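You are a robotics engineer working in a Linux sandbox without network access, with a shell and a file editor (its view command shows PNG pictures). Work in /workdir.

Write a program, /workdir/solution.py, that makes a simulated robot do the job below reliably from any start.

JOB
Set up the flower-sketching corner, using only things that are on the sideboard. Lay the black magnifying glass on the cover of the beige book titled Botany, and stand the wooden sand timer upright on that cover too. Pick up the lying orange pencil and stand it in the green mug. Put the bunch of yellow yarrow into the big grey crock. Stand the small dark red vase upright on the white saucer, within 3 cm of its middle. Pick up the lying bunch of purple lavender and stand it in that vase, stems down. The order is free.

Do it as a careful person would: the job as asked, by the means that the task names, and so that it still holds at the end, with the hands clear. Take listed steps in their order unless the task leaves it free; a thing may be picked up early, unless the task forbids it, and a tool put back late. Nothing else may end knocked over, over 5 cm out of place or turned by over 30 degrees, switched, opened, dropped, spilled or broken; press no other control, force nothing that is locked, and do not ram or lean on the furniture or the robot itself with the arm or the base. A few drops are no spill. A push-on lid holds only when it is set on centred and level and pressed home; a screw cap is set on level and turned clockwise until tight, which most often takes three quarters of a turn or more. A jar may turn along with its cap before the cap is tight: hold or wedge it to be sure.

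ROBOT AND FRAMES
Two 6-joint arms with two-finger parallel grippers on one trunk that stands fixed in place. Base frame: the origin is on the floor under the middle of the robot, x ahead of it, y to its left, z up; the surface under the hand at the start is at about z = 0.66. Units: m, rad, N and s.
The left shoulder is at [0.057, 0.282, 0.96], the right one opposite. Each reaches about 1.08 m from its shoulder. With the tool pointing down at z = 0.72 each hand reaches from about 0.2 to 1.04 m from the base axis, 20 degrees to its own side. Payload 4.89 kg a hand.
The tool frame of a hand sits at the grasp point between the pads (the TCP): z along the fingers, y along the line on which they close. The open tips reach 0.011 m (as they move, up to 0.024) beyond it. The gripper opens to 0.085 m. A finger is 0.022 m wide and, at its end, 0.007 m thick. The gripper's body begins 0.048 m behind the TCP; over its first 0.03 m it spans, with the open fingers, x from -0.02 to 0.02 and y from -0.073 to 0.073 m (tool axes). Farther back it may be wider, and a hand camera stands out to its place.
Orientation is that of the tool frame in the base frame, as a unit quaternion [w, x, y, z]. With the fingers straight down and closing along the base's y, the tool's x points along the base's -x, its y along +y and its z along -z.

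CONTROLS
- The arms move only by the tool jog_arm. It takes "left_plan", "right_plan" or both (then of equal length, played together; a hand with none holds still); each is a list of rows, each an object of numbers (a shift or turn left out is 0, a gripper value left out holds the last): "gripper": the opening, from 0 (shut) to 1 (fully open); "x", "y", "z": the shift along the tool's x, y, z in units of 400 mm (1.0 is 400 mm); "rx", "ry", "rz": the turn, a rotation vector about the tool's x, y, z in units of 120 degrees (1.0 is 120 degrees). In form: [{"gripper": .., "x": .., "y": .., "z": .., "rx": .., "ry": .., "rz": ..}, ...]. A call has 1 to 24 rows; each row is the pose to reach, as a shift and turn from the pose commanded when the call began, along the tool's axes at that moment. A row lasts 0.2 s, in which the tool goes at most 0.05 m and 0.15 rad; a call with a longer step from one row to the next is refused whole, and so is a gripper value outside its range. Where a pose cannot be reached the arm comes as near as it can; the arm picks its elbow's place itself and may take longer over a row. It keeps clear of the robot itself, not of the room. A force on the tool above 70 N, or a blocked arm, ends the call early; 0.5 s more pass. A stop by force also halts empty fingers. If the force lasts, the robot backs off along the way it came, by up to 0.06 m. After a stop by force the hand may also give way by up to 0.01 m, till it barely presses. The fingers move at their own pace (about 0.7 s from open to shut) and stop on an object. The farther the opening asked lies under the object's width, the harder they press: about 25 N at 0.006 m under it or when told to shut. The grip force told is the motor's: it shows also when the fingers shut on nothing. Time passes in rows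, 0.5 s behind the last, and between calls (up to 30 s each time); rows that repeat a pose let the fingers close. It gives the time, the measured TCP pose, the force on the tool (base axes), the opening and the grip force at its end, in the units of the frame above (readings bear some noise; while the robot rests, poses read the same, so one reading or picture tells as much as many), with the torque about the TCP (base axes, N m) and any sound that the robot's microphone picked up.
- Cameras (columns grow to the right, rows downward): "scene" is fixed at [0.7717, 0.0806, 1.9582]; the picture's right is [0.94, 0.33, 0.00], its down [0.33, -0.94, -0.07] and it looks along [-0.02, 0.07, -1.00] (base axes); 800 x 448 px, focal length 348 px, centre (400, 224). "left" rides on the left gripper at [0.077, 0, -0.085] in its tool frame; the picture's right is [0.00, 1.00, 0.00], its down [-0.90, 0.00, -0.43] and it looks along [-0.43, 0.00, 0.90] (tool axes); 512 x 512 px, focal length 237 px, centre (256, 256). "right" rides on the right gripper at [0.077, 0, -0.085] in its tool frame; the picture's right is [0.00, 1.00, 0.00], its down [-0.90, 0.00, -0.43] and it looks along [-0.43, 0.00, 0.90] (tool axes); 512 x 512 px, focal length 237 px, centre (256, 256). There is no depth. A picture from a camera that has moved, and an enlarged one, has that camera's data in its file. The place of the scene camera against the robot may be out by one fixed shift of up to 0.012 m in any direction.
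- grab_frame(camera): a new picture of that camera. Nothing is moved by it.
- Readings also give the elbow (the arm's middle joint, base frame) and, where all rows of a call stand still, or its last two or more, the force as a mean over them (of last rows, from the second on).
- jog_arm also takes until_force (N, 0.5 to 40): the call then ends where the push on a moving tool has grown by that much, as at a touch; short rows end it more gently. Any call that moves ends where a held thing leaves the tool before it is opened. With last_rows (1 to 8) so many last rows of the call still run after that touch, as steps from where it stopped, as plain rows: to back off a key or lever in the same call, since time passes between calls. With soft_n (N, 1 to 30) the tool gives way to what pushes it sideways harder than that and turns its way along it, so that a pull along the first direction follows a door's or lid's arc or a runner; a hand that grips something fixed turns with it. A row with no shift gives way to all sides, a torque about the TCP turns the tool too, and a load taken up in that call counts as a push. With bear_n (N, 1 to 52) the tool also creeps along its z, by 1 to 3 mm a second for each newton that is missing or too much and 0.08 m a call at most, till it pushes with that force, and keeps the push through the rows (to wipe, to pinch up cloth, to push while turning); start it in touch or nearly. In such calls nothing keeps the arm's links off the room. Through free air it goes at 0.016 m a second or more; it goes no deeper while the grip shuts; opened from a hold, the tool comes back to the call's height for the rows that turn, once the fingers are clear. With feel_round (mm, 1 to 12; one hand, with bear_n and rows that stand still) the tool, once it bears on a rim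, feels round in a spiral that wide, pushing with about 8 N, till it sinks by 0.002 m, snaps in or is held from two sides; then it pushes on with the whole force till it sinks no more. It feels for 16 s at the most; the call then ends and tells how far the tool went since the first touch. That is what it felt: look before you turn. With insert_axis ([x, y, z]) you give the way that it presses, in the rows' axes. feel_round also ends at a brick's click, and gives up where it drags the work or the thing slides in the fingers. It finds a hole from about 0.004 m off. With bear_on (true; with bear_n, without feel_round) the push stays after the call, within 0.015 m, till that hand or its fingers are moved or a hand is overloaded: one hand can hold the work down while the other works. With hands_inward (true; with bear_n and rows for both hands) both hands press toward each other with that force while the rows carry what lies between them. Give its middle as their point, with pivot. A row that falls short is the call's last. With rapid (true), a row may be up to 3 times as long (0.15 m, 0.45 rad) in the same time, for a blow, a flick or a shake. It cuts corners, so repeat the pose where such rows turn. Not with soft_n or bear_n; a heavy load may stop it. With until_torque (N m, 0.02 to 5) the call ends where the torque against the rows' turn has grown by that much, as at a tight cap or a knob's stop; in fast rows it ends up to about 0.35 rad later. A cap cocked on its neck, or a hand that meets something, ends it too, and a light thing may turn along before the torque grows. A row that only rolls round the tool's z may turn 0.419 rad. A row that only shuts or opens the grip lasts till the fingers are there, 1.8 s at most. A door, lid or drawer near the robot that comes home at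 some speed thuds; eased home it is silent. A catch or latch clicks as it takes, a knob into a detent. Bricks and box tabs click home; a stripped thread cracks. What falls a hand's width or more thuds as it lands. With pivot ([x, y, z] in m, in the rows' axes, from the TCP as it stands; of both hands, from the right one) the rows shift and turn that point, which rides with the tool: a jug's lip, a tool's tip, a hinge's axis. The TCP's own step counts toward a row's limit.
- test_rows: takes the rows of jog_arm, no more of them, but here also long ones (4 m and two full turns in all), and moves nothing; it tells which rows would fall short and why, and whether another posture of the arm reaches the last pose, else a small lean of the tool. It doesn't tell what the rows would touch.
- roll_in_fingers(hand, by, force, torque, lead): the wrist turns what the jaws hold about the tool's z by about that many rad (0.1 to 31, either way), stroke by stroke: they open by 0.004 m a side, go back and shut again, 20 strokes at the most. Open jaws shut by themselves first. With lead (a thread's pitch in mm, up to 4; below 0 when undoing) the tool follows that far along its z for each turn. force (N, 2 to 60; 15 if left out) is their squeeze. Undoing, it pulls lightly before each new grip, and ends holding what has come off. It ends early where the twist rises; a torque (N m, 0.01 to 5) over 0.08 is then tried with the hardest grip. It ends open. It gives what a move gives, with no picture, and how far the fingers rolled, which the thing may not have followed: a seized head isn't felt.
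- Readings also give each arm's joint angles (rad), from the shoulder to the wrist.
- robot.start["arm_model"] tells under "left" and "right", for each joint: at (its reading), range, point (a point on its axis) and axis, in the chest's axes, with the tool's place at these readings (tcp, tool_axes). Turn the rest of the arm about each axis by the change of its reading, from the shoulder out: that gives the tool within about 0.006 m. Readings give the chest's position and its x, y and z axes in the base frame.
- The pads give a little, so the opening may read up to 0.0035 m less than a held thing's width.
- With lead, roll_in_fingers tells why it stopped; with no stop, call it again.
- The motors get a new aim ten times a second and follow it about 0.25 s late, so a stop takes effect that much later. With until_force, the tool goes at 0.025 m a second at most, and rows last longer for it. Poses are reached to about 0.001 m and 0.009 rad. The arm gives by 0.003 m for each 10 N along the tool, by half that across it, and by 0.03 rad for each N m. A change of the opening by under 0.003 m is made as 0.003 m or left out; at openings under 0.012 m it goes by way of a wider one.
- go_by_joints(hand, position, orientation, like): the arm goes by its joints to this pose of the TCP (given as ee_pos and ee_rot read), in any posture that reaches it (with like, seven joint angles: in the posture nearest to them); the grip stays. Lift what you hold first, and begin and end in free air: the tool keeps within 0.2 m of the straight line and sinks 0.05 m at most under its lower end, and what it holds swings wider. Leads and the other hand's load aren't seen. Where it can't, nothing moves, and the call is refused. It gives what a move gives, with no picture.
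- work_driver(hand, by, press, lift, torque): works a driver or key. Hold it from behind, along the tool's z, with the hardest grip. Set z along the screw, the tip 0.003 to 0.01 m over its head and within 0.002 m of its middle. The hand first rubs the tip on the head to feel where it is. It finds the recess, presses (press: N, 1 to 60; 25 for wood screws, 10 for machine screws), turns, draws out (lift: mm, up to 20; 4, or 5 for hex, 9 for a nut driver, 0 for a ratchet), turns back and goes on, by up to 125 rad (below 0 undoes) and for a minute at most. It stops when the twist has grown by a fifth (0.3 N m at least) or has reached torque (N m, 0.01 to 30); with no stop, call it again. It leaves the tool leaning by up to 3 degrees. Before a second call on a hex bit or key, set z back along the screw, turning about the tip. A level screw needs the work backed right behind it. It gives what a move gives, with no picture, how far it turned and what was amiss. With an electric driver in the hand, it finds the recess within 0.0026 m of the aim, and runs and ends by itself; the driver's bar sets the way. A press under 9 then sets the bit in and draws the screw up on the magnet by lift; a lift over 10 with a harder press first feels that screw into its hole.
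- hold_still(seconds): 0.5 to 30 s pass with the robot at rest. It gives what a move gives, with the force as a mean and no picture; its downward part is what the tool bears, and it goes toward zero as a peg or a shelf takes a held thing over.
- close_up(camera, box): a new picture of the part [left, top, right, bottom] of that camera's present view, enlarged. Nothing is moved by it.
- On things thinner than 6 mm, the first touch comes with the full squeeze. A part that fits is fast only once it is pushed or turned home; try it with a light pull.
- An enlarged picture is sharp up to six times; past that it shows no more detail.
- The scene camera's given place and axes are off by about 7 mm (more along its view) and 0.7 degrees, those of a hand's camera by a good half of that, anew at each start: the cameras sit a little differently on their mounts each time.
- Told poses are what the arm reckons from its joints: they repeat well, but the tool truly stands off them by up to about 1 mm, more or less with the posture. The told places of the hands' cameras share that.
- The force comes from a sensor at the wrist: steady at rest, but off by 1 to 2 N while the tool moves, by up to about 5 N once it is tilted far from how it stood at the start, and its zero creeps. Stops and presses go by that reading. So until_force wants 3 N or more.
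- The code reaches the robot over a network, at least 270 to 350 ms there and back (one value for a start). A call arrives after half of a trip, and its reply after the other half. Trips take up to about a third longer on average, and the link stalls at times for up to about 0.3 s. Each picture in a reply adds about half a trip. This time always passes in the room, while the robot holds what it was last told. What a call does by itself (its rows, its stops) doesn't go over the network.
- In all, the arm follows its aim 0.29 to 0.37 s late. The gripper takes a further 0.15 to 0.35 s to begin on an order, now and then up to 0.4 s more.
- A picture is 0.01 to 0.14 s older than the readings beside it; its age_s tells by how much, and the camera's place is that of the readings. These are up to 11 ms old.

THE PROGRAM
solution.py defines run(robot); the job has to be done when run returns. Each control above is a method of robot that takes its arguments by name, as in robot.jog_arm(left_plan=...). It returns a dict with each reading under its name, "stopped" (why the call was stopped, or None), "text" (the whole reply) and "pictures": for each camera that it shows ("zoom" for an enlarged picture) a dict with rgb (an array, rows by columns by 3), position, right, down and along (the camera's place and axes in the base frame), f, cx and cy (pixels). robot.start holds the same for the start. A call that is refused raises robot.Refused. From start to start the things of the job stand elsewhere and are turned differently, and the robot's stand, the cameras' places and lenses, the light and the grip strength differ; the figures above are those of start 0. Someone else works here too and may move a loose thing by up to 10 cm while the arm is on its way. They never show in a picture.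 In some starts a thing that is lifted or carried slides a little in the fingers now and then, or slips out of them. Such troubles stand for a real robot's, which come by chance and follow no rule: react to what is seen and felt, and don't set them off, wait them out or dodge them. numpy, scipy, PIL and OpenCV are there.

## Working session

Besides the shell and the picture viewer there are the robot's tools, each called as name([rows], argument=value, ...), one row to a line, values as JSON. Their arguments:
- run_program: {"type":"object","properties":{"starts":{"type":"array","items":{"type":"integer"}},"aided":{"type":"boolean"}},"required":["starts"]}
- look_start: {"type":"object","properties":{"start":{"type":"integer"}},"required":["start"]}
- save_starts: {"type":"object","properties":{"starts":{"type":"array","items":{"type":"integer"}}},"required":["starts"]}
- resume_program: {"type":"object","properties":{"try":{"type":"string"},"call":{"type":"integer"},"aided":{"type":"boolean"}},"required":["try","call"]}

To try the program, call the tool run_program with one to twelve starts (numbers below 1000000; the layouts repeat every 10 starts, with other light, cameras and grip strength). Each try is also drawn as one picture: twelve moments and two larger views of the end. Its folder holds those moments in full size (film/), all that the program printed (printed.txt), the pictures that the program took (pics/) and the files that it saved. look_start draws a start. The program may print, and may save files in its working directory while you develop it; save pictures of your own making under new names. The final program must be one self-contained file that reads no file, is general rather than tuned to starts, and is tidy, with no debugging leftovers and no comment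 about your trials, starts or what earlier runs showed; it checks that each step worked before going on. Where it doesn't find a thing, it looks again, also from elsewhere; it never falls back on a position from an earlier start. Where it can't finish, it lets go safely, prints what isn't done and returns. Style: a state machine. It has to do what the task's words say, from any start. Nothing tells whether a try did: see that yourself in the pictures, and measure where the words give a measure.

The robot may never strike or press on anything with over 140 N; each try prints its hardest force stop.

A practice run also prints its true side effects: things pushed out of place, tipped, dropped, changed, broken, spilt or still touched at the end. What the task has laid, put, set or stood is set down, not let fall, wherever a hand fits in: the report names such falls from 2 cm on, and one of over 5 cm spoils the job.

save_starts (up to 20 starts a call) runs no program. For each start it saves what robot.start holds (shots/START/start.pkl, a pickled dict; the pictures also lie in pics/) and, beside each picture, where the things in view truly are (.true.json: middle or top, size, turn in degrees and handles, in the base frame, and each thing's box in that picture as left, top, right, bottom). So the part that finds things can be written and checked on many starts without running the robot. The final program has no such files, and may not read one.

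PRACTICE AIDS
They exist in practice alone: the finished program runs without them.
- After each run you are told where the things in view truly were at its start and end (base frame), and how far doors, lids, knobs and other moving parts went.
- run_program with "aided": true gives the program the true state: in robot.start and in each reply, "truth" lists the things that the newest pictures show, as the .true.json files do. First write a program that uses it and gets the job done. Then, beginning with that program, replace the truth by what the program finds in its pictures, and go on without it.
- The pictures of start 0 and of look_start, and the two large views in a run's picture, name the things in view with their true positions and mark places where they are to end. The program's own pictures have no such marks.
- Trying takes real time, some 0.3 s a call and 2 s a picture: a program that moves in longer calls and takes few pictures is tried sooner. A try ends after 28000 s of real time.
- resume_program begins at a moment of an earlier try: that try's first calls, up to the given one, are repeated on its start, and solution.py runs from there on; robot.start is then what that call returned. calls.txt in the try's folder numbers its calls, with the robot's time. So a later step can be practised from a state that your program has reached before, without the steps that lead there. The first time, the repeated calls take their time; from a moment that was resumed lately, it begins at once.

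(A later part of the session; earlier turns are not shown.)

View /workdir/dev/o.png

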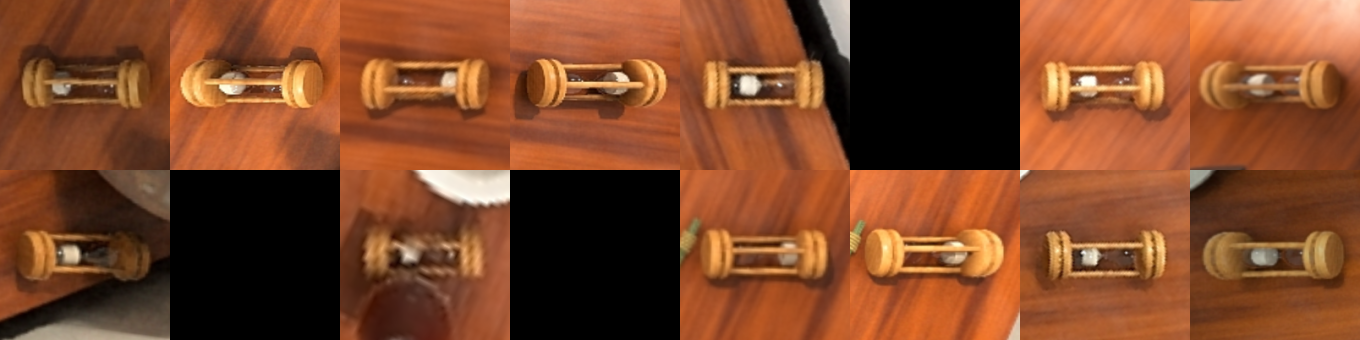

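```bash
cd /workdir; wc -l src/*; cat src/70_job.py
```

```text
   102 src/00_head.py
   132 src/10_kin.py
   195 src/20_plan.py
   226 src/30_view.py
    95 src/35_things.py
   389 src/40_find.py
   127 src/50_rig.py
   293 src/60_grasp.py
   221 src/65_crew.py
   363 src/70_job.py
  2143 total
# ---------------------------------------------------------------- the job

class State(Enum):
    SURVEY, CHOOSE, SEARCH, APPROACH, GRASP, CARRY, ALIGN, SET_DOWN, CHECK, RECOVER, PUT_BACK, REVIEW, DONE = range(13)


LEEWAY = {"lavender": 0.002, "pencil": 0.008, "yarrow": 0.003}      # how far a lower end may be off as it goes in
BEYOND = {"lavender": 0.003, "pencil": 0.016, "yarrow": 0.0}        # how far below its set-down a floor is felt for
LEAST_DEPTH = {"lavender": 0.05, "pencil": 0.03, "yarrow": 0.02}    # how far above its set-down it may be let go


class Job(Skills):
    """The state machine. Each state's method returns the next state or raises Setback."""

    FAILURES, STEPS = 6, 400

    def __init__(self, robot):
        super().__init__(robot)
        self.failures = dict.fromkeys(HOLDER, 0)
        self.name, self.transfer = None, None       # the thing that is being dealt with, and how
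        self.wanted = None                          # the thing to search for
        self.given_up, self.reviews = set(), 0

    def run(self):
        state = State.SURVEY
        for step in range(self.STEPS + 10):
            if step == self.STEPS:
                self.given_up.update(HOLDER)
                state = State.PUT_BACK if self.held else State.REVIEW
            try:
                state = getattr(self, state.name.lower())()
            except Setback as setback:
                print(f"{state.name.lower()}: {setback}")
                self.wanted = setback.name if isinstance(setback, Missing) else None
                state = State.DONE if state in (State.SURVEY, State.REVIEW) else State.RECOVER
            if state is State.DONE:
                break
        for name in HOLDER:
            if self.scene is None or name not in self.scene.placed:
                print("Not done:", WORDS[name])

    def survey(self):
        """Finds the sideboard, the cameras' true places, and the things."""
        rig = self.rig
        views = [rig.view_of(camera, rig.robot.start["pictures"][camera]) for camera in ("scene", *ARMS)]
        board = find_board(views, SURFACE_HEIGHT)
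        rig.try_strength()
        spots = [board.point(u, v) for u in np.arange(board.ends[0] - 0.15, board.ends[1], 0.12) for v in (-0.1, -0.25, -0.38)]
        spots = [spot for spot in spots if min(gap(spot, shoulder(arm)) for arm in ARMS) > 0.36]
        self.scene = Scene(board, clutter=[(*spot[:2], -1, 0.1, board.z + 0.25) for spot in spots])
        for arm in ARMS:
            self.parking[arm] = parking_posture(self.planner().space(arm, FULL_OPENING), arm, views[0].pose.p)
        for arm in ARMS:
            views += self.sweep(arm, (0.12, 0.0, -0.12), (1.3, -1.3, 0.3))
        views += self.overview()
        rig.camera_error = calibrate(views, board)
        views = [view.corrected(rig.camera_error[view.camera]) for view in views]
        self.scene.board = board = find_board(views, SURFACE_HEIGHT)
        for name in dict.fromkeys([*HOLDER.values(), *HOLDER]):
            self.note(name, views)
        places_along = [board.local(pose.p)[0] + side for pose in self.scene.things.values() for side in (-0.1, 0.1)]
        board.ends = (min(board.ends[0], *places_along), max(board.ends[1], *places_along))
        self.scene.clutter = find_clutter(views, self.scene)
        return State.CHOOSE

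    def note(self, name, views):
        """Searches the views for a thing, on the top and on the book, and tells whether it was found."""
        scene, board = self.scene, self.scene.board
        heights = [BOOK_TOP] if name == "book" else [0.0, BOOK_TOP] if name in BODY else [0.0]
        for height in heights:
            pose = find_anywhere(name, views, board, board.z + height)
            if pose and name in BODY and abs(scene.support(name, pose) - pose.p[2]) > 0.001:
                pose = find_near(name, views, Pose(at_height(pose.p, scene.support(name, pose)), pose.R), 0.05)
            if pose:
                scene.things[name] = pose
                return True
        return False

    def choose(self):
        """Picks the next thing whose holder is ready, and a way to take it there."""
        scene, present = self.scene, {arm: self.rig.joints(arm) for arm in ARMS}
        for name, holder in HOLDER.items():
            if name in scene.placed or {name, holder} & self.given_up or (holder in HOLDER and holder not in scene.placed):
                continue
            self.name, self.transfer = name, None
            kind = TIPPED[name] if TIPPED.get(name) in scene.things else name
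            self.wanted = next((needed for needed in (kind, holder) if needed not in scene.things), None)
            if self.wanted:
                return State.SEARCH
            if kind == name and name not in LENGTH and scene.rests_in_place(name):
                scene.placed.add(name)
                continue
            transfers = Planner(scene, self.parking).transfers(kind, present)
            if transfers:
                self.transfer = transfers[self.failures[name] // 2 % len(transfers)]
                scene.things[kind] = self.transfer.thing
                return State.APPROACH
        return State.REVIEW

    def search(self):
        """Looks all over the sideboard for a thing that is not where it was."""
        name, scene = self.wanted.split()[-1], self.scene
        kinds = [name, TIPPED[name]] if name in TIPPED else [name]
        for kind in kinds:
            scene.things.pop(kind, None)
        scene.placed -= {name} | {held for held in HOLDER if HOLDER[held] == name}
        views = self.overview()
        for arm in (None, *ARMS):
            if arm:
                views += self.sweep(arm, (0.3, 0.1, -0.1), (0.3, -0.6, 1.0))
            kind = next((kind for kind in kinds if self.note(kind, views)), None)
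            if kind:
                own = tubes_of(kind, scene.things[kind])
                scene.clutter = [tube for tube in scene.clutter if all(gap(tube, part) > part[3] + 0.03 for part in own)]
                return State.CHOOSE
        if name in LENGTH and HOLDER[name] in scene.things and self.is_in_place(name, None):
            scene.things[name] = scene.things[HOLDER[name]]
            scene.placed.add(name)
        else:
            print(f"the {name} cannot be found")
            self.given_up.add(name)
        return State.CHOOSE

    def approach(self):
        """Takes the open hand over the thing and looks at it from there."""
        transfer, rig = self.transfer, self.rig
        name, arm = transfer.name, transfer.arm
        self.park(other(arm))
        self.go(arm, transfer.q_hover)
        rig.set_opening(arm, FULL_OPENING if rig.opening(arm) > 0.08 else GRIP[name].opening)
        if self.relocate(name, arm) > 0.015:
            return State.CHOOSE
        self.go(arm, transfer.q_hover)
        must(rig.set_opening(arm, GRIP[name].opening))
        return State.GRASP

    def reach_down(self):
        """Lowers the open fingers round the thing. Returns the tool's pose."""
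        rig, name, arm = self.rig, self.transfer.name, self.transfer.arm
        pose = self.scene.things[name] @ self.transfer.grasp
        must(rig.move(arm, pose.backed(0.05), 0.015))
        if not self.has_gone(name, arm):
            if GRIP[name].tip_height is None:
                must(rig.move(arm, pose, 0.005, until_force=5))
            else:
                pose = self.feel_for_top(arm, pose, GRIP[name])
            if not self.has_gone(name, arm):
                return pose
        raise Setback(f"the {name} has been moved")

    def grasp(self):
        """Closes the fingers on the thing and lifts it."""
        rig, transfer = self.rig, self.transfer
        name, arm = transfer.name, transfer.arm
        pose = self.reach_down()
        self.close_on(arm, GRIP[name])
        transfer.grasp = self.scene.things[name].inverse() @ pose
        self.held[arm] = transfer
        must(rig.move(arm, pose.shifted(0.015 * UP), 0.005))
        must(rig.move(arm, pose.shifted(LIFT * UP), 0.014))
        self.check_hold(arm)
        return State.CARRY

    def carry(self):
        """Takes the thing to just above its place."""
        transfer = self.transfer
        name, arm = transfer.name, transfer.arm
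        if name in UPRIGHT:
            return State.PUT_BACK
        down = self.planner().set_down(name, arm, transfer.grasp, self.rig.joints(arm))
        if down is None:
            self.park(other(arm))
            down = self.planner().set_down(name, arm, transfer.grasp, self.rig.joints(arm))
        if down is None:
            self.failures[name] += 1
            return State.PUT_BACK
        transfer.set_down = down
        self.go(arm, down.q_above)
        self.check_hold(arm)
        return State.ALIGN

    def align(self):
        """Sees where the holder is now, and how a long thing hangs in the fingers, and corrects for both."""
        rig, transfer = self.rig, self.transfer
        name, arm, holder = transfer.name, transfer.arm, HOLDER[transfer.name]
        views = self.watch_lower_end() if name in LOWER_END else self.look_at_held() if name == "yarrow" else []
        for _ in range(4):
            tool, before, thing = rig.pose(arm), self.scene.things[holder], self.as_seen(views)
            off = float(np.linalg.norm(thing.p - self.held_pose().p)) if thing else 0.0
            grasp = thing.inverse() @ tool if thing and off > LEEWAY[name] else transfer.grasp
            self.relocate(holder, arm, views)
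            shift = self.scene.things[holder].p - before.p
            down = Planner(self.scene, self.parking).corrected(transfer, grasp, shift)
            crowded = self.planner().corrected(transfer, grasp, shift) is None
            transfer.grasp = grasp
            if np.linalg.norm(shift) > 0.02 or (down and np.linalg.norm(down.above.p - tool.p) > 0.05):
                return State.CARRY
            if crowded:
                self.park(other(arm))
            if down is None:
                raise Setback(f"there is no room to lower the {name} here")
            transfer.set_down = down
            must(rig.move(arm, down.above, 0.008))
            if crowded or not thing or max(off, np.linalg.norm(shift)) < 2 * LEEWAY[name]:
                return State.SET_DOWN
            views = self.look_at_held()
        raise Setback(f"the {name} does not keep still")

    def held_pose(self):
        return self.rig.pose(self.transfer.arm) @ self.transfer.grasp.inverse()

    def look_at_held(self):
        """A close picture of the yarrow from above, or of another long thing's lower end by the other hand."""
        camera, half = ("scene", 0.25) if self.transfer.name == "yarrow" else (other(self.transfer.arm), 0.12)
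        return [self.rig.look_closely(self.rig.look(camera), corners_round(self.held_pose().p, half))]

    def sights(self, views):
        name, tool = self.transfer.name, self.rig.pose(self.transfer.arm)
        return list(filter(None, (sight_lower_end(name, view, self.held_pose(), tool) for view in views)))

    def as_seen(self, views):
        """The held thing's pose as the views show it, or None."""
        name, tool = self.transfer.name, self.rig.pose(self.transfer.arm)
        if name == "yarrow":
            return pose_by_heads(views[0], self.held_pose(), tool)
        sights = self.sights(views)
        return hanging_pose(name, sights, self.held_pose(), tool) if sights else None

    def watch_lower_end(self):
        """Pictures by the other hand: across the pads, and for the lavender from a second side."""
        name, arm, tool = self.transfer.name, self.transfer.arm, self.rig.pose(self.transfer.arm)
        end = self.held_pose().apply(AXIS_HEIGHT[name] * UP)
        needed = 2 if name == "lavender" else 1
        first = tool.R[:, 1 if name == "lavender" else 2]
        views, seen = [], 0
        for elevation in (0.55,) * 2 * needed + (0.8,):
            avoided = [view.pose.p - end for view in views] or [first]
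            new = self.watch(other(arm), [end + 0.04 * UP, end - 0.03 * UP], avoided, elevation, 0.12)
            views, seen = views + new, seen + len(self.sights(new))
            if seen >= needed:
                break
        else:
            raise Setback(f"the other hand cannot see the {name}'s lower end")
        self.check_hold(arm)
        return views

    def set_down(self):
        """Lowers the thing till it is borne and, if its holder is still there, lets go."""
        name, arm, holder = self.transfer.name, self.transfer.arm, HOLDER[self.transfer.name]
        self.lower_into_place()
        if self.has_gone(holder, other(arm) if name in LENGTH else arm):
            must(self.rig.move(arm, self.transfer.set_down.above, 0.008))
            if self.relocate(holder, arm) > 0.01:
                return State.CARRY
            self.lower_into_place()
        self.release(arm)
        return State.CHECK

    def lower_into_place(self):
        name, arm = self.transfer.name, self.transfer.arm
        if self.lower(arm, self.transfer.set_down.pose, BEYOND.get(name, 0.008)) > LEAST_DEPTH.get(name, 0.025):
            raise Setback(f"the {name} met something on its way down")

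    def check(self):
        """Makes sure by sight that the thing is in its place."""
        name, arm = self.transfer.name, self.transfer.arm
        if name not in LENGTH:
            pose = self.scene.things[name]
            self.scene.things[name] = Pose(at_height(pose.p, self.scene.support(name, pose)), turn(azimuth(pose.R[:, 0]) * UP))
        if self.is_in_place(name, arm):
            self.scene.placed.add(name)
            return State.CHOOSE
        raise Missing(name)

    def is_in_place(self, name, arm):
        if name not in LENGTH:
            self.relocate(name, arm)
            return self.scene.rests_in_place(name)
        holder = self.scene.things[HOLDER[name]]
        self.scene.placed.add(name)
        seen = any(shows_in_holder(name, view, holder) for view in self.glimpses(arm, holder.p + LENGTH[name] * UP))
        self.scene.placed.discard(name)
        return seen

    def recover(self):
        """After a setback: frees the hands, and goes on with what is still held or looks for what is not."""
        rig, name = self.rig, self.name
        self.failures[name] += 1
        if self.failures[name] >= self.FAILURES:
            self.given_up.add(name)
        if self.failures[name] >= 3 * self.FAILURES:
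            return State.DONE
        for arm in [arm for arm in self.held if not self.holds(arm)]:
            lost = self.held.pop(arm)
            self.scene.things[lost.name] = rig.pose(arm) @ lost.grasp.inverse()
        if self.transfer:
            self.draw_back(self.transfer)
        if self.held:
            self.transfer = next(iter(self.held.values()))
            return State.PUT_BACK if self.wanted or name in self.given_up or self.failures[name] % 3 == 0 else State.CARRY
        self.wanted = self.wanted or name
        return State.SEARCH

    def draw_back(self, transfer):
        """Takes the hand straight back out of a tight place."""
        rig, arm = self.rig, transfer.arm
        tool, down = rig.pose(arm), transfer.set_down
        if arm in self.held:
            if gap(tool.p, down.above.p) < 0.08 and tool.p[2] < down.above.p[2]:
                rig.move(arm, down.above, 0.008)
            elif tool.p[2] < self.scene.board.z + LIFT:
                rig.move(arm, tool.shifted(LIFT * UP), 0.01)
            return
        rig.set_opening(arm, max(rig.opening(arm), GRIP[transfer.name].opening))
        behind = tool.backed(GRIP[transfer.name].retreat)
        q = joints_for(arm, [tool, behind], np.sign(rig.joints(arm)[4]))
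        room, room_behind = self.planner().space(arm, rig.opening(arm)).room(q)
        if room < 0.02 and room_behind > room:
            rig.move(arm, behind, 0.012, until_force=10)

    def put_back(self):
        """Sets the held thing down on a free part of the top or, if it cannot get there, on what is under it."""
        rig, (arm, transfer) = self.rig, next(iter(self.held.items()))
        down = Planner(self.scene, self.parking).put_back(transfer.name, arm, transfer.grasp, rig.joints(arm))
        if down and self.failures[self.name] < 2 * self.FAILURES:
            transfer.set_down = down
            self.park(other(arm))
            self.go(arm, down.q_above)
            self.lower(arm, down.pose, 0.008)
        else:
            self.lower(arm, Pose(at_height(rig.pose(arm).p, self.scene.board.z), rig.aim[arm].R), 0.0)
        self.release(arm)
        self.park(arm)
        if self.wanted:
            self.scene.things.pop(self.wanted, None)
        self.wanted = transfer.name
        return State.SEARCH

    def review(self):
        """With the hands out of the way, makes sure that all that was placed is still there."""
        scene = self.scene
        for arm in ARMS:
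            self.park(arm)
        self.reviews += 1
        for name in [name for name in HOLDER if name in scene.placed and (name, True) != ("vase", "lavender" in scene.placed)]:
            try:
                there = self.is_in_place(name, None)
            except Missing:
                there = False
            if there:
                scene.placed.add(name)
            elif self.reviews < 3:
                self.name, self.transfer, self.wanted = name, None, name
                return State.SEARCH
            else:
                scene.placed.discard(name)
        for arm in ARMS:
            self.park(arm)
        return State.DONE


def run(robot):
    Job(robot).run()
```

```bash
cd /workdir; cat src/60_grasp.py
```

```text
# ---------------------------------------------------------------- grasps and set-downs

@dataclass(frozen=True)
class Grip:
    """How the fingers take a thing: their opening beforehand, its width between the pads, and the tips' height.

    A bunch is squeezed only with `force`. To let go, the fingers open by `slack` and the hand draws back by `retreat`.
    """
    opening: float
    width: float
    tip_height: float = None
    force: float = None
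    slack: float = 0.018
    retreat: float = 0.07

    @property
    def gentle(self):
        return self.force is not None

    @property
    def parting(self):
        return min(self.width + self.slack, FULL_OPENING)


GRIP = {"magnifier": Grip(0.035, 0.007, 0.0008), "timer": Grip(0.06, 0.0335), "vase": Grip(0.062, 0.0355),
        "pencil": Grip(0.026, 0.008, -0.0004), "lavender": Grip(0.062, 0.0467, 0.001, 8.0, retreat=0.1),
        "yarrow": Grip(0.034, 0.0131, 0.0008, 7.5, slack=FULL_OPENING),
        "tipped timer": Grip(0.06, 0.0335), "tipped vase": Grip(FULL_OPENING, 2 * VASE_BELLY, retreat=0.09)}
# Where along a lying thing the pads go, and the cost of each lean of the tool toward its upper end (degrees).
LYING_GRASP = {"magnifier": (0.05, {0: 0.0, 10: 0.7, -10: 0.7, 20: 1.4, -20: 1.4, 35: 3.0, -35: 3.0}),
               "pencil": (0.125, {0: 0.0, 10: 0.7, 20: 1.4, -10: 2.0}),
               "lavender": (0.175, {10: 0.0, 20: 0.3, 0: 0.2, 30: 2.0, -10: 3.0}),
               "yarrow": (0.069, {40: 0.0, 30: 0.3, 20: 1.0, 10: 2.0, 0: 3.0})}
SIDE_LEANS = {0: 0.0, 3: 1.0, -3: 1.2, 5: 2.5, -5: 2.5, 9: 4.0, -9: 4.0}
HOVER, LIFT = 0.11, 0.07
PENCIL_REVERSED = Pose(LENGTH["pencil"] * X_AXIS, turn(np.pi * UP))
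YAWS = np.radians(np.arange(0, 360, 15))


def tip_depth(R, opening):
    """How far the lowest edge of the finger tips lies below the TCP."""
    return -R[2, 2] * finger_reach(opening) + 0.011 * abs(R[2, 0]) + (opening / 2 + 0.006) * abs(R[2, 1])


def leaning(lean, side_lean, camera_side):
    """The axes of a tool over a lying thing, which leans toward that thing's upper end and to its side."""
    return turn(side_lean * X_AXIS) @ axes(-np.cos(lean) * UP - np.sin(lean) * X_AXIS, camera_side * X_AXIS)


def lying_grasp(name, at, lean, side_lean, camera_side):
    """The grasp in which the pads' edge on the side of the thing's upper end crosses it at `at`."""
    grip, R = GRIP[name], leaning(lean, side_lean, camera_side)
    contact = np.array([at - 0.011 / np.cos(lean), 0, 0.01 if grip.gentle else 0.004])
    return Pose(contact + R[:, 2] / R[2, 2] * (grip.tip_height + tip_depth(R, grip.width) - contact[2]), R)


def tipped_grasps(name):
    """The timer is taken by its upper plate and the vase by its belly, with the tool leaning toward their upper end."""
    grip, spot = GRIP[name], UPRIGHT[name].apply({"tipped timer": TIMER_HEIGHT - 0.006, "tipped vase": 0.043}[name] * UP)
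    for lean, aside, side in product((45, 35, 55, 20, 5), SIDE_LEANS, (1, -1)):
        R = leaning(*np.radians([lean, aside]), side)
        back = max(max(tip_depth(R, grip.opening), tip_depth(R, grip.width)) + 0.002 - spot[2], 0.0) / -R[2, 2]
        if back < 0.015:
            yield abs(lean - 45) / 20 + SIDE_LEANS[aside], Pose(spot, R).backed(back)


def grasps(name):
    """Tool poses in the thing's frame, each with a cost."""
    if name in UPRIGHT:
        return list(tipped_grasps(name))
    if name in ("timer", "vase"):
        height = {"timer": TIMER_HEIGHT - 0.006, "vase": VASE_HEIGHT - 0.004}[name]
        return [(1.5 * abs(lean), Pose(height * UP, turn(yaw * UP) @ turn(lean * Y_AXIS) @ axes(-UP, X_AXIS)))
                for lean in np.radians([0, 20, -20, 40, -40]) for yaw in YAWS]
    at, leans = LYING_GRASP[name]
    return [(leans[lean] + SIDE_LEANS[aside] + (GRIP[name].gentle and side > 0), lying_grasp(name, at, *np.radians([lean, aside]), side))
            for lean, aside, side in product(leans, SIDE_LEANS, (1, -1)) if name != "yarrow" or side * lean < 15]


def stood(name, foot, yaw, lean):
    """The pose of a lying thing that is stood with its lower end at foot, leaning away from the hand."""
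    R = turn(yaw * UP) @ turn((lean - np.pi / 2) * Y_AXIS)
    return Pose(foot - AXIS_HEIGHT[name] * R[:, 2], R)


def places(name, arm, scene):
    """Poses in which the thing is let go in its place, each with a cost."""
    holder = scene.things[HOLDER[name]]
    if HOLDER[name] == "book":
        middle = np.array([(LENS_TO_END - LENS_RADIUS) / 2 if name == "magnifier" else 0, 0, 0])
        spots = [(20 * (abs(x) + abs(y) - 0.035), holder.apply([x, y, 0])) for x in (0, -0.02, 0.02) for y in (-0.035, 0.035, -0.055, 0.055)]
        poses = [(cost, Pose(spot, turn(yaw * UP)) @ Pose(-middle, np.eye(3))) for cost, spot in spots for yaw in YAWS]
        return [(cost + 25 * abs(pose.R @ middle @ holder.R[:, 1]), pose) for cost, pose in poses
                if scene.on_cover(pose.apply(BODY[name][:, :3]), BODY[name][:, 3].max() + 0.012)]
    if name == "vase":
        return [(0.0, Pose(holder.p + SAUCER_FLOOR * UP, turn(yaw * UP))) for yaw in YAWS]
    if name == "pencil":
        return [(abs(lean - 0.3), stood(name, holder.p + MUG_FLOOR * UP - 0.04 * lean * heading(yaw), yaw, lean))
                for lean in (0.3, 0.15, 0.0) for yaw in YAWS]
    if name == "lavender":
        return [(1 + SIDE[arm] * np.sin(yaw), stood(name, holder.p + VASE_FLOOR * UP, yaw, 0.0)) for yaw in YAWS]
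    # The hand does not fit into the crock. The yarrow goes in as deep as can be, with its heads short of the middle,
    # since it slides off the finger tips as they open.
    return [(100 * (0.05 - depth) + 10 * (lean - 0.1),
             stood(name, holder.p + (CROCK_HEIGHT - depth) * UP - (HEADS[0] * np.sin(lean) + 0.02) * heading(yaw), yaw, lean))
            for yaw in YAWS for lean in (0.1, 0.2) for depth in (0.05, 0.04)]


def resting_places(name, board):
    """Poses anywhere on the top in which to put a thing back, a tipped one on its foot, each with a cost."""
    spots = [board.point(u, v) for u in np.arange(board.ends[0] + 0.2, board.ends[1] - 0.2, 0.07) for v in (-0.17, -0.25, -0.33)]
    righting = UPRIGHT[name].R.T if name in UPRIGHT else np.eye(3)
    turns = [(3 * abs(rise), turn(yaw * UP) @ turn(-rise * Y_AXIS) @ righting) for yaw in YAWS[::2]
             for rise in ((0.0, 0.3, -0.3, 0.7) if name in LENGTH else (0.0,))]
    body, poses = BODY[name], []
    for cost, R in turns:
        centres = body[:, :3] @ R.T
        offset = at_height(-centres.mean(axis=0), -(centres[:, 2] - body[:, 3]).min())
        poses += [(cost, Pose(spot + offset, R)) for spot in spots]
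    return poses


def load_of(name, grasp):
    """Balls in the tool frame that cover the held thing."""
    return np.column_stack([grasp.inverse().apply(BODY[name][:, :3]), BODY[name][:, 3]])


def entries(name, arm, scene, pose, grasp):
    """Tool poses clear of the holder from which a straight move leads to the set-down, the best first."""
    rim = {"yarrow": CROCK_HEIGHT, "lavender": VASE_HEIGHT, "pencil": MUG_HEIGHT}.get(name, 0.02)
    foot = (pose @ grasp.inverse()).p
    rise = scene.things[HOLDER[name]].p[2] + rim + 0.03 - foot[2]
    toward_arm = np.cross(UP, unit(at_height(shoulder(arm) - foot, 0)))
    leans = [turn(angle * toward_arm) for angle in ((0.0, 0.2, 0.4) if name == "yarrow" else (0.0,))]
    return [Pose(foot + rise * UP + lean @ (pose.p - foot), lean @ pose.R) for lean in leans]


def strain(q, room):
    """A cost for postures that are tight, stretched or near a joint's limit."""
    limits = np.minimum(q - JOINT_LOW, JOINT_HIGH - q).min(axis=-1)
    return (2 * ramp(room, 0.03, 0.0) + ramp(limits, 0.35, 0.0) + ramp(np.abs(q[..., 4]), 0.6, 0.2)
            + ramp(q[..., 2], 0.9, 0.25))


@dataclass
class SetDown:
    """The tool's pose at which it lets go, and the pose and posture from which it gets there on a straight way."""
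    cost: float
    pose: Pose
    above: Pose
    q_above: np.ndarray


@dataclass
class Transfer:
    """A way to take one thing to its place; the grasp is given in the thing's frame."""
    name: str
    arm: str
    cost: float
    thing: Pose
    grasp: Pose
    q_hover: np.ndarray
    set_down: SetDown


class Planner:
    """Chooses among grasps and set-downs, with the idle arm taken to stand in the given postures."""

    def __init__(self, scene, idle):
        self.scene, self.idle = scene, idle

    def space(self, arm, opening, without=(), load=None):
        return Space(self.scene.board, self.scene.tubes(without), arm, self.idle[other(arm)], opening, load)

    def beneath(self, name):
        """The thing itself and what it rests on: the pads may touch these."""
        height = self.scene.things[name].p[2] - self.scene.board.z
        return [name, "book"] if abs(height - BOOK_TOP) < 0.005 else [name]

    def transfers(self, name, present, count=3):
        """The best few transfers, cheapest first; present gives the posture of each arm that may be used."""
        thing, grip = self.scene.things[name], GRIP[name]
        frames = [thing, thing @ PENCIL_REVERSED] if name == "pencil" else [thing]
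        options = [(cost, frame, grasp) for frame in frames for cost, grasp in grasps(name)]
        poses = [frame @ grasp for _, frame, grasp in options]
        ranked = []
        for arm in present:
            for flip in (1, -1):
                q = joints_for(arm, poses, flip)
                room = self.space(arm, grip.opening, self.beneath(name)).room(q, touching=True)
                cost = strain(q, room) + 0.12 * np.abs(q - present[arm]).sum(axis=1) + (flip * present[arm][4] < 0)
                ranked += [(options[k][0] + cost[k], arm, flip, k) for k in np.flatnonzero(room > 0.002)]
        found, tried = [], {}
        for cost, arm, flip, k in sorted(ranked):
            tried[arm, flip] = tried.get((arm, flip), 0) + 1
            if len(found) >= count and cost > sorted(t.cost for t in found)[count - 1] or tried[arm, flip] > 12:
                continue
            transfer = self._complete(name, arm, flip, cost, *options[k][1:])
            found += [transfer] if transfer else []
        return sorted(found, key=lambda transfer: transfer.cost)[:count]

    def _complete(self, name, arm, flip, cost, thing, grasp):
        pose, grip, without = thing @ grasp, GRIP[name], self.beneath(name)
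        q_in, room_in = self.space(arm, grip.opening, without).track(pose.line_to(pose.backed(HOVER), 0.02), flip, True)
        q_up, room_up = self.space(arm, grip.width, without).track(pose.line_to(pose.shifted(LIFT * UP), 0.02), flip, True)
        set_down = self.put_back if name in UPRIGHT else self.set_down
        down = set_down(name, arm, grasp, q_up[-1]) if min(room_in, room_up) > 0.002 else None
        return down and Transfer(name, arm, cost + down.cost, thing, grasp, q_in[-1], down)

    def _spaces(self, name, arm, grasp, without):
        """The space of the hand as it opens, and as it carries the thing."""
        opened = self.space(arm, GRIP[name].parting, [name] + ["book"] * ("book" in without))
        return opened, self.space(arm, GRIP[name].width, [name, *without], load_of(name, grasp))

    @staticmethod
    def _holders(name):
        """What the carried thing comes to touch; the yarrow has to pass the crock's rim."""
        return [] if name == "yarrow" else [HOLDER[name], HOLDER.get(HOLDER[name])]

    @staticmethod
    def _ranked(arm, options, spaces, start):
        """The best of the tool poses (cost, pose) at which the hand has room, in the wrist posture of start."""
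        q = joints_for(arm, [pose for _, pose in options], np.sign(start[4]))
        rough = np.array([cost for cost, _ in options]) + 0.2 * np.abs(q - start).sum(axis=1)
        usable = np.flatnonzero(~np.isnan(rough))
        if not len(usable):
            return []
        chain = arm_chain(arm, q[usable])
        room = np.min([space.hand_room(chain["p"], chain["R"], True)[0] for space in spaces], axis=0)
        costs = rough[usable] + strain(q[usable], room)
        return [(costs[k], options[usable[k]][1]) for k in np.argsort(costs) if room[k] > 0.002][:25]

    @staticmethod
    def _checked(name, cost, pose, above, spaces, flip):
        """The set-down, if the way in and the way back are free."""
        if spaces[0].track(pose.line_to(pose.backed(GRIP[name].retreat), 0.02), flip, True)[1] < 0.002:
            return None
        q, room = spaces[1].track(pose.line_to(above, 0.02), flip, True)
        return SetDown(cost, pose, above, q[-1]) if room > 0.002 and q[-1, 2] > 0.45 else None

    def set_down(self, name, arm, grasp, start):
        """The best set-down for a held thing, or None."""
        spaces = self._spaces(name, arm, grasp, self._holders(name))
        options = [(cost, place @ grasp) for cost, place in places(name, arm, self.scene)]
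        for cost, pose in self._ranked(arm, options, spaces, start):
            for above in entries(name, arm, self.scene, pose, grasp):
                down = self._checked(name, cost, pose, above, spaces, np.sign(start[4]))
                if down:
                    return down
        return None

    def corrected(self, transfer, grasp, shift):
        """The transfer's set-down for a changed grasp and a shifted holder, or None."""
        down, change = transfer.set_down, transfer.grasp.inverse() @ grasp
        spaces = self._spaces(transfer.name, transfer.arm, grasp, self._holders(transfer.name))
        pose, above = (pose.shifted(shift) @ change for pose in (down.pose, down.above))
        return self._checked(transfer.name, down.cost, pose, above, spaces, np.sign(down.q_above[4]))

    def put_back(self, name, arm, grasp, start):
        """A set-down on any free part of the top, or None."""
        spaces = self._spaces(name, arm, grasp, [])
        options = [(cost, place @ grasp) for cost, place in resting_places(name, self.scene.board)]
        downs = (self._checked(name, cost, pose, pose.shifted(LIFT * UP), spaces, np.sign(start[4]))
                 for cost, pose in self._ranked(arm, options, spaces, start))
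        return next(filter(None, downs), None)


def parking_posture(space, arm, eye):
    """A raised and folded posture that has room and hides little of the top from a camera at eye."""
    q = np.array([[swing, lean, bend, lean + bend, np.pi / 2, roll] for swing in (-0.6, -0.9, -1.2, -1.5)
                  for lean, bend in ((-0.55, 2.0), (-0.5, 1.6), (-0.4, 1.3)) for roll in (0.0, -1.0, 1.0)])
    top = board_grid(space.board, 0.04).points(space.board.z + 0.05).reshape(-1, 3)
    hidden = np.array([blocked(eye, top, *arm_balls(arm, row)).mean() for row in q])
    return q[np.argmin(hidden + 5 * ramp(space.room(q), 0.07, 0.0) + 0.01 * np.abs(q - [-0.9, -0.5, 1.6, 1.1, 1.6, 0]).sum(axis=1))]


SIGHT = unit([-0.15, 0.0, 1.0])         # the tool direction in which the fingers leave the camera a wide view


def viewpoints(target, distance, tilts):
    """Tool poses from which the hand's camera sees the target from that far, with the tool tilted by these angles."""
    leans = [turn(tilt * heading(a)) for tilt in tilts for a in (YAWS[::2] if tilt else [0.0])]
    turns = [lean @ axes(-UP, heading(yaw)) for lean in leans for yaw in YAWS[::2]]
    return [Pose(target - R @ (distance * SIGHT + CAMERA_MOUNT.p), R) for R in turns]


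def sees_past_itself(arm, q, target):
    """Whether the arm's own links leave its camera a free view of the target."""
    centres, radii = arm_balls(arm, q)
    eye = (tool_poses(arm, q)[0] @ CAMERA_MOUNT).p
    return not blocked(eye, target, centres[:MID_BALLS], radii[:MID_BALLS] + 0.02)[0]
```

```bash
cd /workdir; cat src/65_crew.py
```

```text
# ---------------------------------------------------------------- moving about and looking

def must(stopped):
    if stopped:
        raise Setback(stopped)


def corners_round(point, half):
    return [point + half * side for side in np.vstack([np.eye(3), -np.eye(3)])]


class Skills:
    """What the states are made of: safe moves, ways to look at things, and the work of the fingers."""

    def __init__(self, robot):
        self.rig, self.rng = Rig(robot), np.random.default_rng(0)
        self.scene, self.parking, self.held = None, {}, {}

    def planner(self):
        return Planner(self.scene, {arm: self.rig.joints(arm) for arm in ARMS})

    def way(self, arm, q):
        """A free route to the posture, or None; what the arm holds stays over the top where that can be."""
        start, transfer = self.rig.joints(arm), self.held.get(arm)
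        if not transfer:
            space = self.planner().space(arm, self.rig.opening(arm))
            return space.route(start, q, self.rng) or space.route(start, q, self.rng, margin=0.01)
        space = self.planner().space(arm, self.rig.opening(arm), [transfer.name], load_of(transfer.name, transfer.grasp))
        upright = None if transfer.name in LENGTH or transfer.name in UPRIGHT else transfer.grasp.R[2]
        return space.route(start, q, self.rng, upright, 0.09) or space.route(start, q, self.rng, upright, margin=0.012)

    def go(self, arm, q, may_ask=True):
        """Moves the arm to a posture; if it finds no way, an empty other arm makes room for it."""
        if np.abs(self.rig.joints(arm) - q).max() < 0.01:
            return
        corners = self.way(arm, q)
        if corners is None and may_ask and other(arm) not in self.held:
            self.go(other(arm), self.parking[other(arm)], may_ask=False)
            corners = self.way(arm, q)
        if corners is None:
            raise Setback(f"no free way for the {arm} arm")
        must(self.rig.travel(arm, corners, 0.028 if arm in self.held else 0.042))

    def park(self, arm):
        self.go(arm, self.parking[arm])

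    def aim_camera(self, arm, poses, costs, target):
        """Takes the empty hand to the best of these poses for a look at the target, and tells whether it got there."""
        start, space = self.rig.joints(arm), self.planner().space(arm, self.rig.opening(arm))
        q = np.vstack([joints_for(arm, poses, flip) for flip in (1, -1)])
        costs = np.tile(costs, 2) + 0.15 * np.abs(q - start).sum(axis=1) + 1.5 * (q[:, 4] * start[4] < 0)
        usable = ~np.isnan(costs) & np.tile(space.in_bounds(np.array([pose.p for pose in poses])), 2)
        q, costs, room = q[usable], costs[usable], space.room(q[usable])
        goals = (q[k] for k in np.argsort(costs + strain(q, room / 2)) if room[k] > 0.025 and sees_past_itself(arm, q[k], target))
        for goal in islice(goals, 5):
            corners = space.route(self.rig.joints(arm), goal, self.rng)
            if corners and not self.rig.travel(arm, corners, 0.042):
                return True
        return False

    def watch(self, arm, targets, avoided, elevation, half):
        """A close picture of the targets by the empty hand's camera, from across the avoided lines of sight."""
        middle, tilt = np.mean(targets, axis=0), np.arccos(elevation)
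        poses = [pose for distance in (0.3, 0.42, 0.55) for pose in viewpoints(middle, distance, tilt * np.array([0.5, 0.8, 1.05]))]
        eyes = np.array([(pose @ CAMERA_MOUNT).p for pose in poses])
        sights = unit(eyes - middle)
        costs = 3 * np.linalg.norm(eyes - middle, axis=1) + 3 * np.abs(sights[:, 2] - elevation)
        for line in avoided:
            costs += 4 * (sights @ unit(line)) ** 2 + 2 * (sights[:, :2] @ unit(line)[:2]) ** 2
        centres, radii = self.rig.balls(other(arm))
        if "crock" in self.scene.things and gap(middle, self.scene.things["crock"].p) > 0.1:
            centres = np.vstack([centres, self.scene.things["crock"].p + np.outer([0.08, 0.14, 0.2], UP)])
            radii = np.append(radii, [0.105] * 3)
        for target in targets:
            costs += 4 * blocked(eyes, target + 0.02 * unit(eyes - target), centres, radii + 0.008)
        if self.rig.opening(arm) < 0.07:
            self.rig.set_opening(arm, FULL_OPENING)
        if not self.aim_camera(arm, poses, costs, middle):
            return []
        return [self.rig.look_closely(self.rig.look(arm), corners_round(middle, half))]

    def glimpses(self, arm, point):
        """Ever more pictures of a place: by the hand as it stands, by the scene camera, then from two new sides."""
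        if arm:
            yield self.rig.look(arm)
        yield self.rig.look_closely(self.rig.look("scene"), corners_round(point, 0.2))
        free, avoided = [arm for arm in ARMS if arm not in self.held], []
        if not free:
            return
        watcher = arm if arm in free else min(free, key=lambda arm: gap(shoulder(arm), point))
        if other(watcher) in free:
            self.park(other(watcher))
        for _ in range(2):
            for view in self.watch(watcher, [point], avoided, 0.92, 0.22):
                avoided.append(view.pose.p - point)
                yield view

    def relocate(self, name, arm, known=()):
        """Looks for a thing round where it was, notes where it is, and returns how far it has moved."""
        old, views = self.scene.things[name], list(known)
        new = find_near(name, views, old) if views else None
        middle = old.apply([LOOKS[name].middle, 0, CROCK_HEIGHT if name == "crock" else 0.04])
        glimpses = self.glimpses(arm, middle)
        while new is None:
            views.append(next(glimpses, None))
            if views[-1] is None:
                raise Missing(name)
            new = find_near(name, views[-1:], old) or (len(views) > 1 and find_near(name, views, old)) or None
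        self.scene.things[name] = new
        return displacement(name, old, new)

    def has_gone(self, name, arm):
        """Whether the thing's place shows without it, to this hand's camera or else to the scene camera."""
        pose = self.scene.things[name]
        for view in islice(self.glimpses(arm, pose.p), 2):
            found = match_in_place(name, view, pose, 0.1)
            if found.visible > 0.3:
                return found.fit < 0.6 * LOOKS[name].least
        return False

    def overview(self):
        """The scene camera's pictures of the whole top, with the empty hands out of the way."""
        for arm in ARMS:
            if arm not in self.held:
                self.park(arm)
        whole, board = self.rig.look("scene"), self.scene.board
        edges = np.linspace(board.ends[0] - 0.1, board.ends[1] - 0.15, 4)
        return [whole] + [self.rig.look_closely(whole, [board.point(u, v, h) for u in pair for v in (0, -board.depth) for h in (0, 0.12)])
                          for pair in zip(edges, edges[1:])]

    def sweep(self, arm, shifts, yaws):
        """Pictures by the hand from above the top, at these distances to its own side."""
        board, views = self.scene.board, []
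        self.park(other(arm))
        middle = board.local(np.array([0.45, 0.22 * SIDE[arm]]))[0]
        for shift, yaw in zip(shifts, yaws):
            target = board.point(middle + shift * SIDE[arm], -0.26)
            poses = viewpoints(target, 0.42, [0.0, 0.25])
            costs = np.array([20 * (1 + pose.R[2, 2]) + 2 * (1 + pose.R[:, 0] @ heading(yaw)) for pose in poses])
            if self.aim_camera(arm, poses, costs, target):
                views.append(self.rig.look(arm))
        return views

    def feel_for_top(self, arm, pose, grip):
        """Lowers the open fingers till they touch the top, and returns the grasp pose at the height felt."""
        rig = self.rig
        spare = grip.tip_height + tip_depth(pose.R, grip.width) - tip_depth(pose.R, grip.opening)
        touch = pose.shifted(-spare * UP)
        rig.move(arm, pose.shifted(max(0.004 - spare, 0) * UP), 0.005, until_force=5)
        for _ in range(2):
            if not rig.move(arm, touch.shifted(-0.007 * UP), 0.001, until_force=4):
                raise Setback("the top was not felt")
            error = rig.pose(arm).p[2] - touch.p[2]
            if error < 0.004:
                break
        else:
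            raise Setback("a finger landed on something")
        must(rig.move(arm, pose.shifted(error * UP), 0.004))
        return pose.shifted(error * UP)

    def squeeze_gently(self, arm, grip):
        """Closes on a bunch just so far that the squeeze holds it, which is well under what breaks it."""
        rig = self.rig
        stiffness = 1400 + 53 * rig.strength
        asked = grip.width - PAD_GIVE - grip.force / stiffness
        for _ in range(6):
            rig.set_opening(arm, asked)
            rig.rest()
            missing = grip.force - rig.squeeze(arm)
            if -7 < missing < 2.2:
                return
            if rig.squeeze(arm) > 1 or rig.opening(arm) < asked + LEAST_STEP:
                asked -= np.clip(missing / stiffness, -LEAST_STEP, LEAST_STEP)
            rig.set_opening(arm, asked + 3 * LEAST_STEP)

    def close_on(self, arm, grip):
        rig = self.rig
        if grip.gentle:
            self.squeeze_gently(arm, grip)
        else:
            rig.set_opening(arm, 0.0)
        if abs(rig.opening(arm) - grip.width) > (0.3 * grip.width if grip.gentle else 0.004) or rig.squeeze(arm) < 3:
            raise Setback("the fingers did not close on the thing as expected")

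    def holds(self, arm):
        """Whether the fingers still have the thing; a gentle grip that has gone slack is tightened by the least step."""
        rig, grip = self.rig, GRIP[self.held[arm].name]
        if grip.gentle and rig.squeeze(arm) < 3:
            rig.rest(1.0)
            if rig.squeeze(arm) < 3:
                rig.set_opening(arm, rig.asked[arm] - LEAST_STEP)
                rig.rest()
        return rig.squeeze(arm) > 1.5 and rig.opening(arm) > 0.5 * grip.width

    def check_hold(self, arm):
        if not self.holds(arm):
            raise Setback("the thing has left the fingers")

    def lower(self, arm, pose, beyond):
        """Lowers the held thing to the pose, or a little beyond, till it is borne. Returns the height left to go.

        The force reading wavers while the arm moves, so an early stop counts only if it comes twice at one height.
        """
        rig, limit, last = self.rig, 4.0, np.inf
        for goal, pace in ((pose.shifted(0.008 * UP), 0.004), (pose.shifted(-beyond * UP), 0.0012)):
            while rig.move(arm, goal, pace, until_force=limit):
                self.check_hold(arm)
                left = rig.pose(arm).p[2] - pose.p[2]
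                if left < 0.003 or last - left < 0.002:
                    return left
                limit, last = min(limit + 1.0, 7.0), left
        return rig.pose(arm).p[2] - pose.p[2]

    def release(self, arm):
        """Opens the fingers and draws the hand back."""
        rig, transfer = self.rig, self.held.pop(arm)
        self.scene.things[transfer.name] = rig.pose(arm) @ transfer.grasp.inverse()
        rig.set_opening(arm, rig.opening(arm) + GRIP[transfer.name].slack)
        rig.move(arm, rig.aim[arm].backed(GRIP[transfer.name].retreat), 0.012)
```

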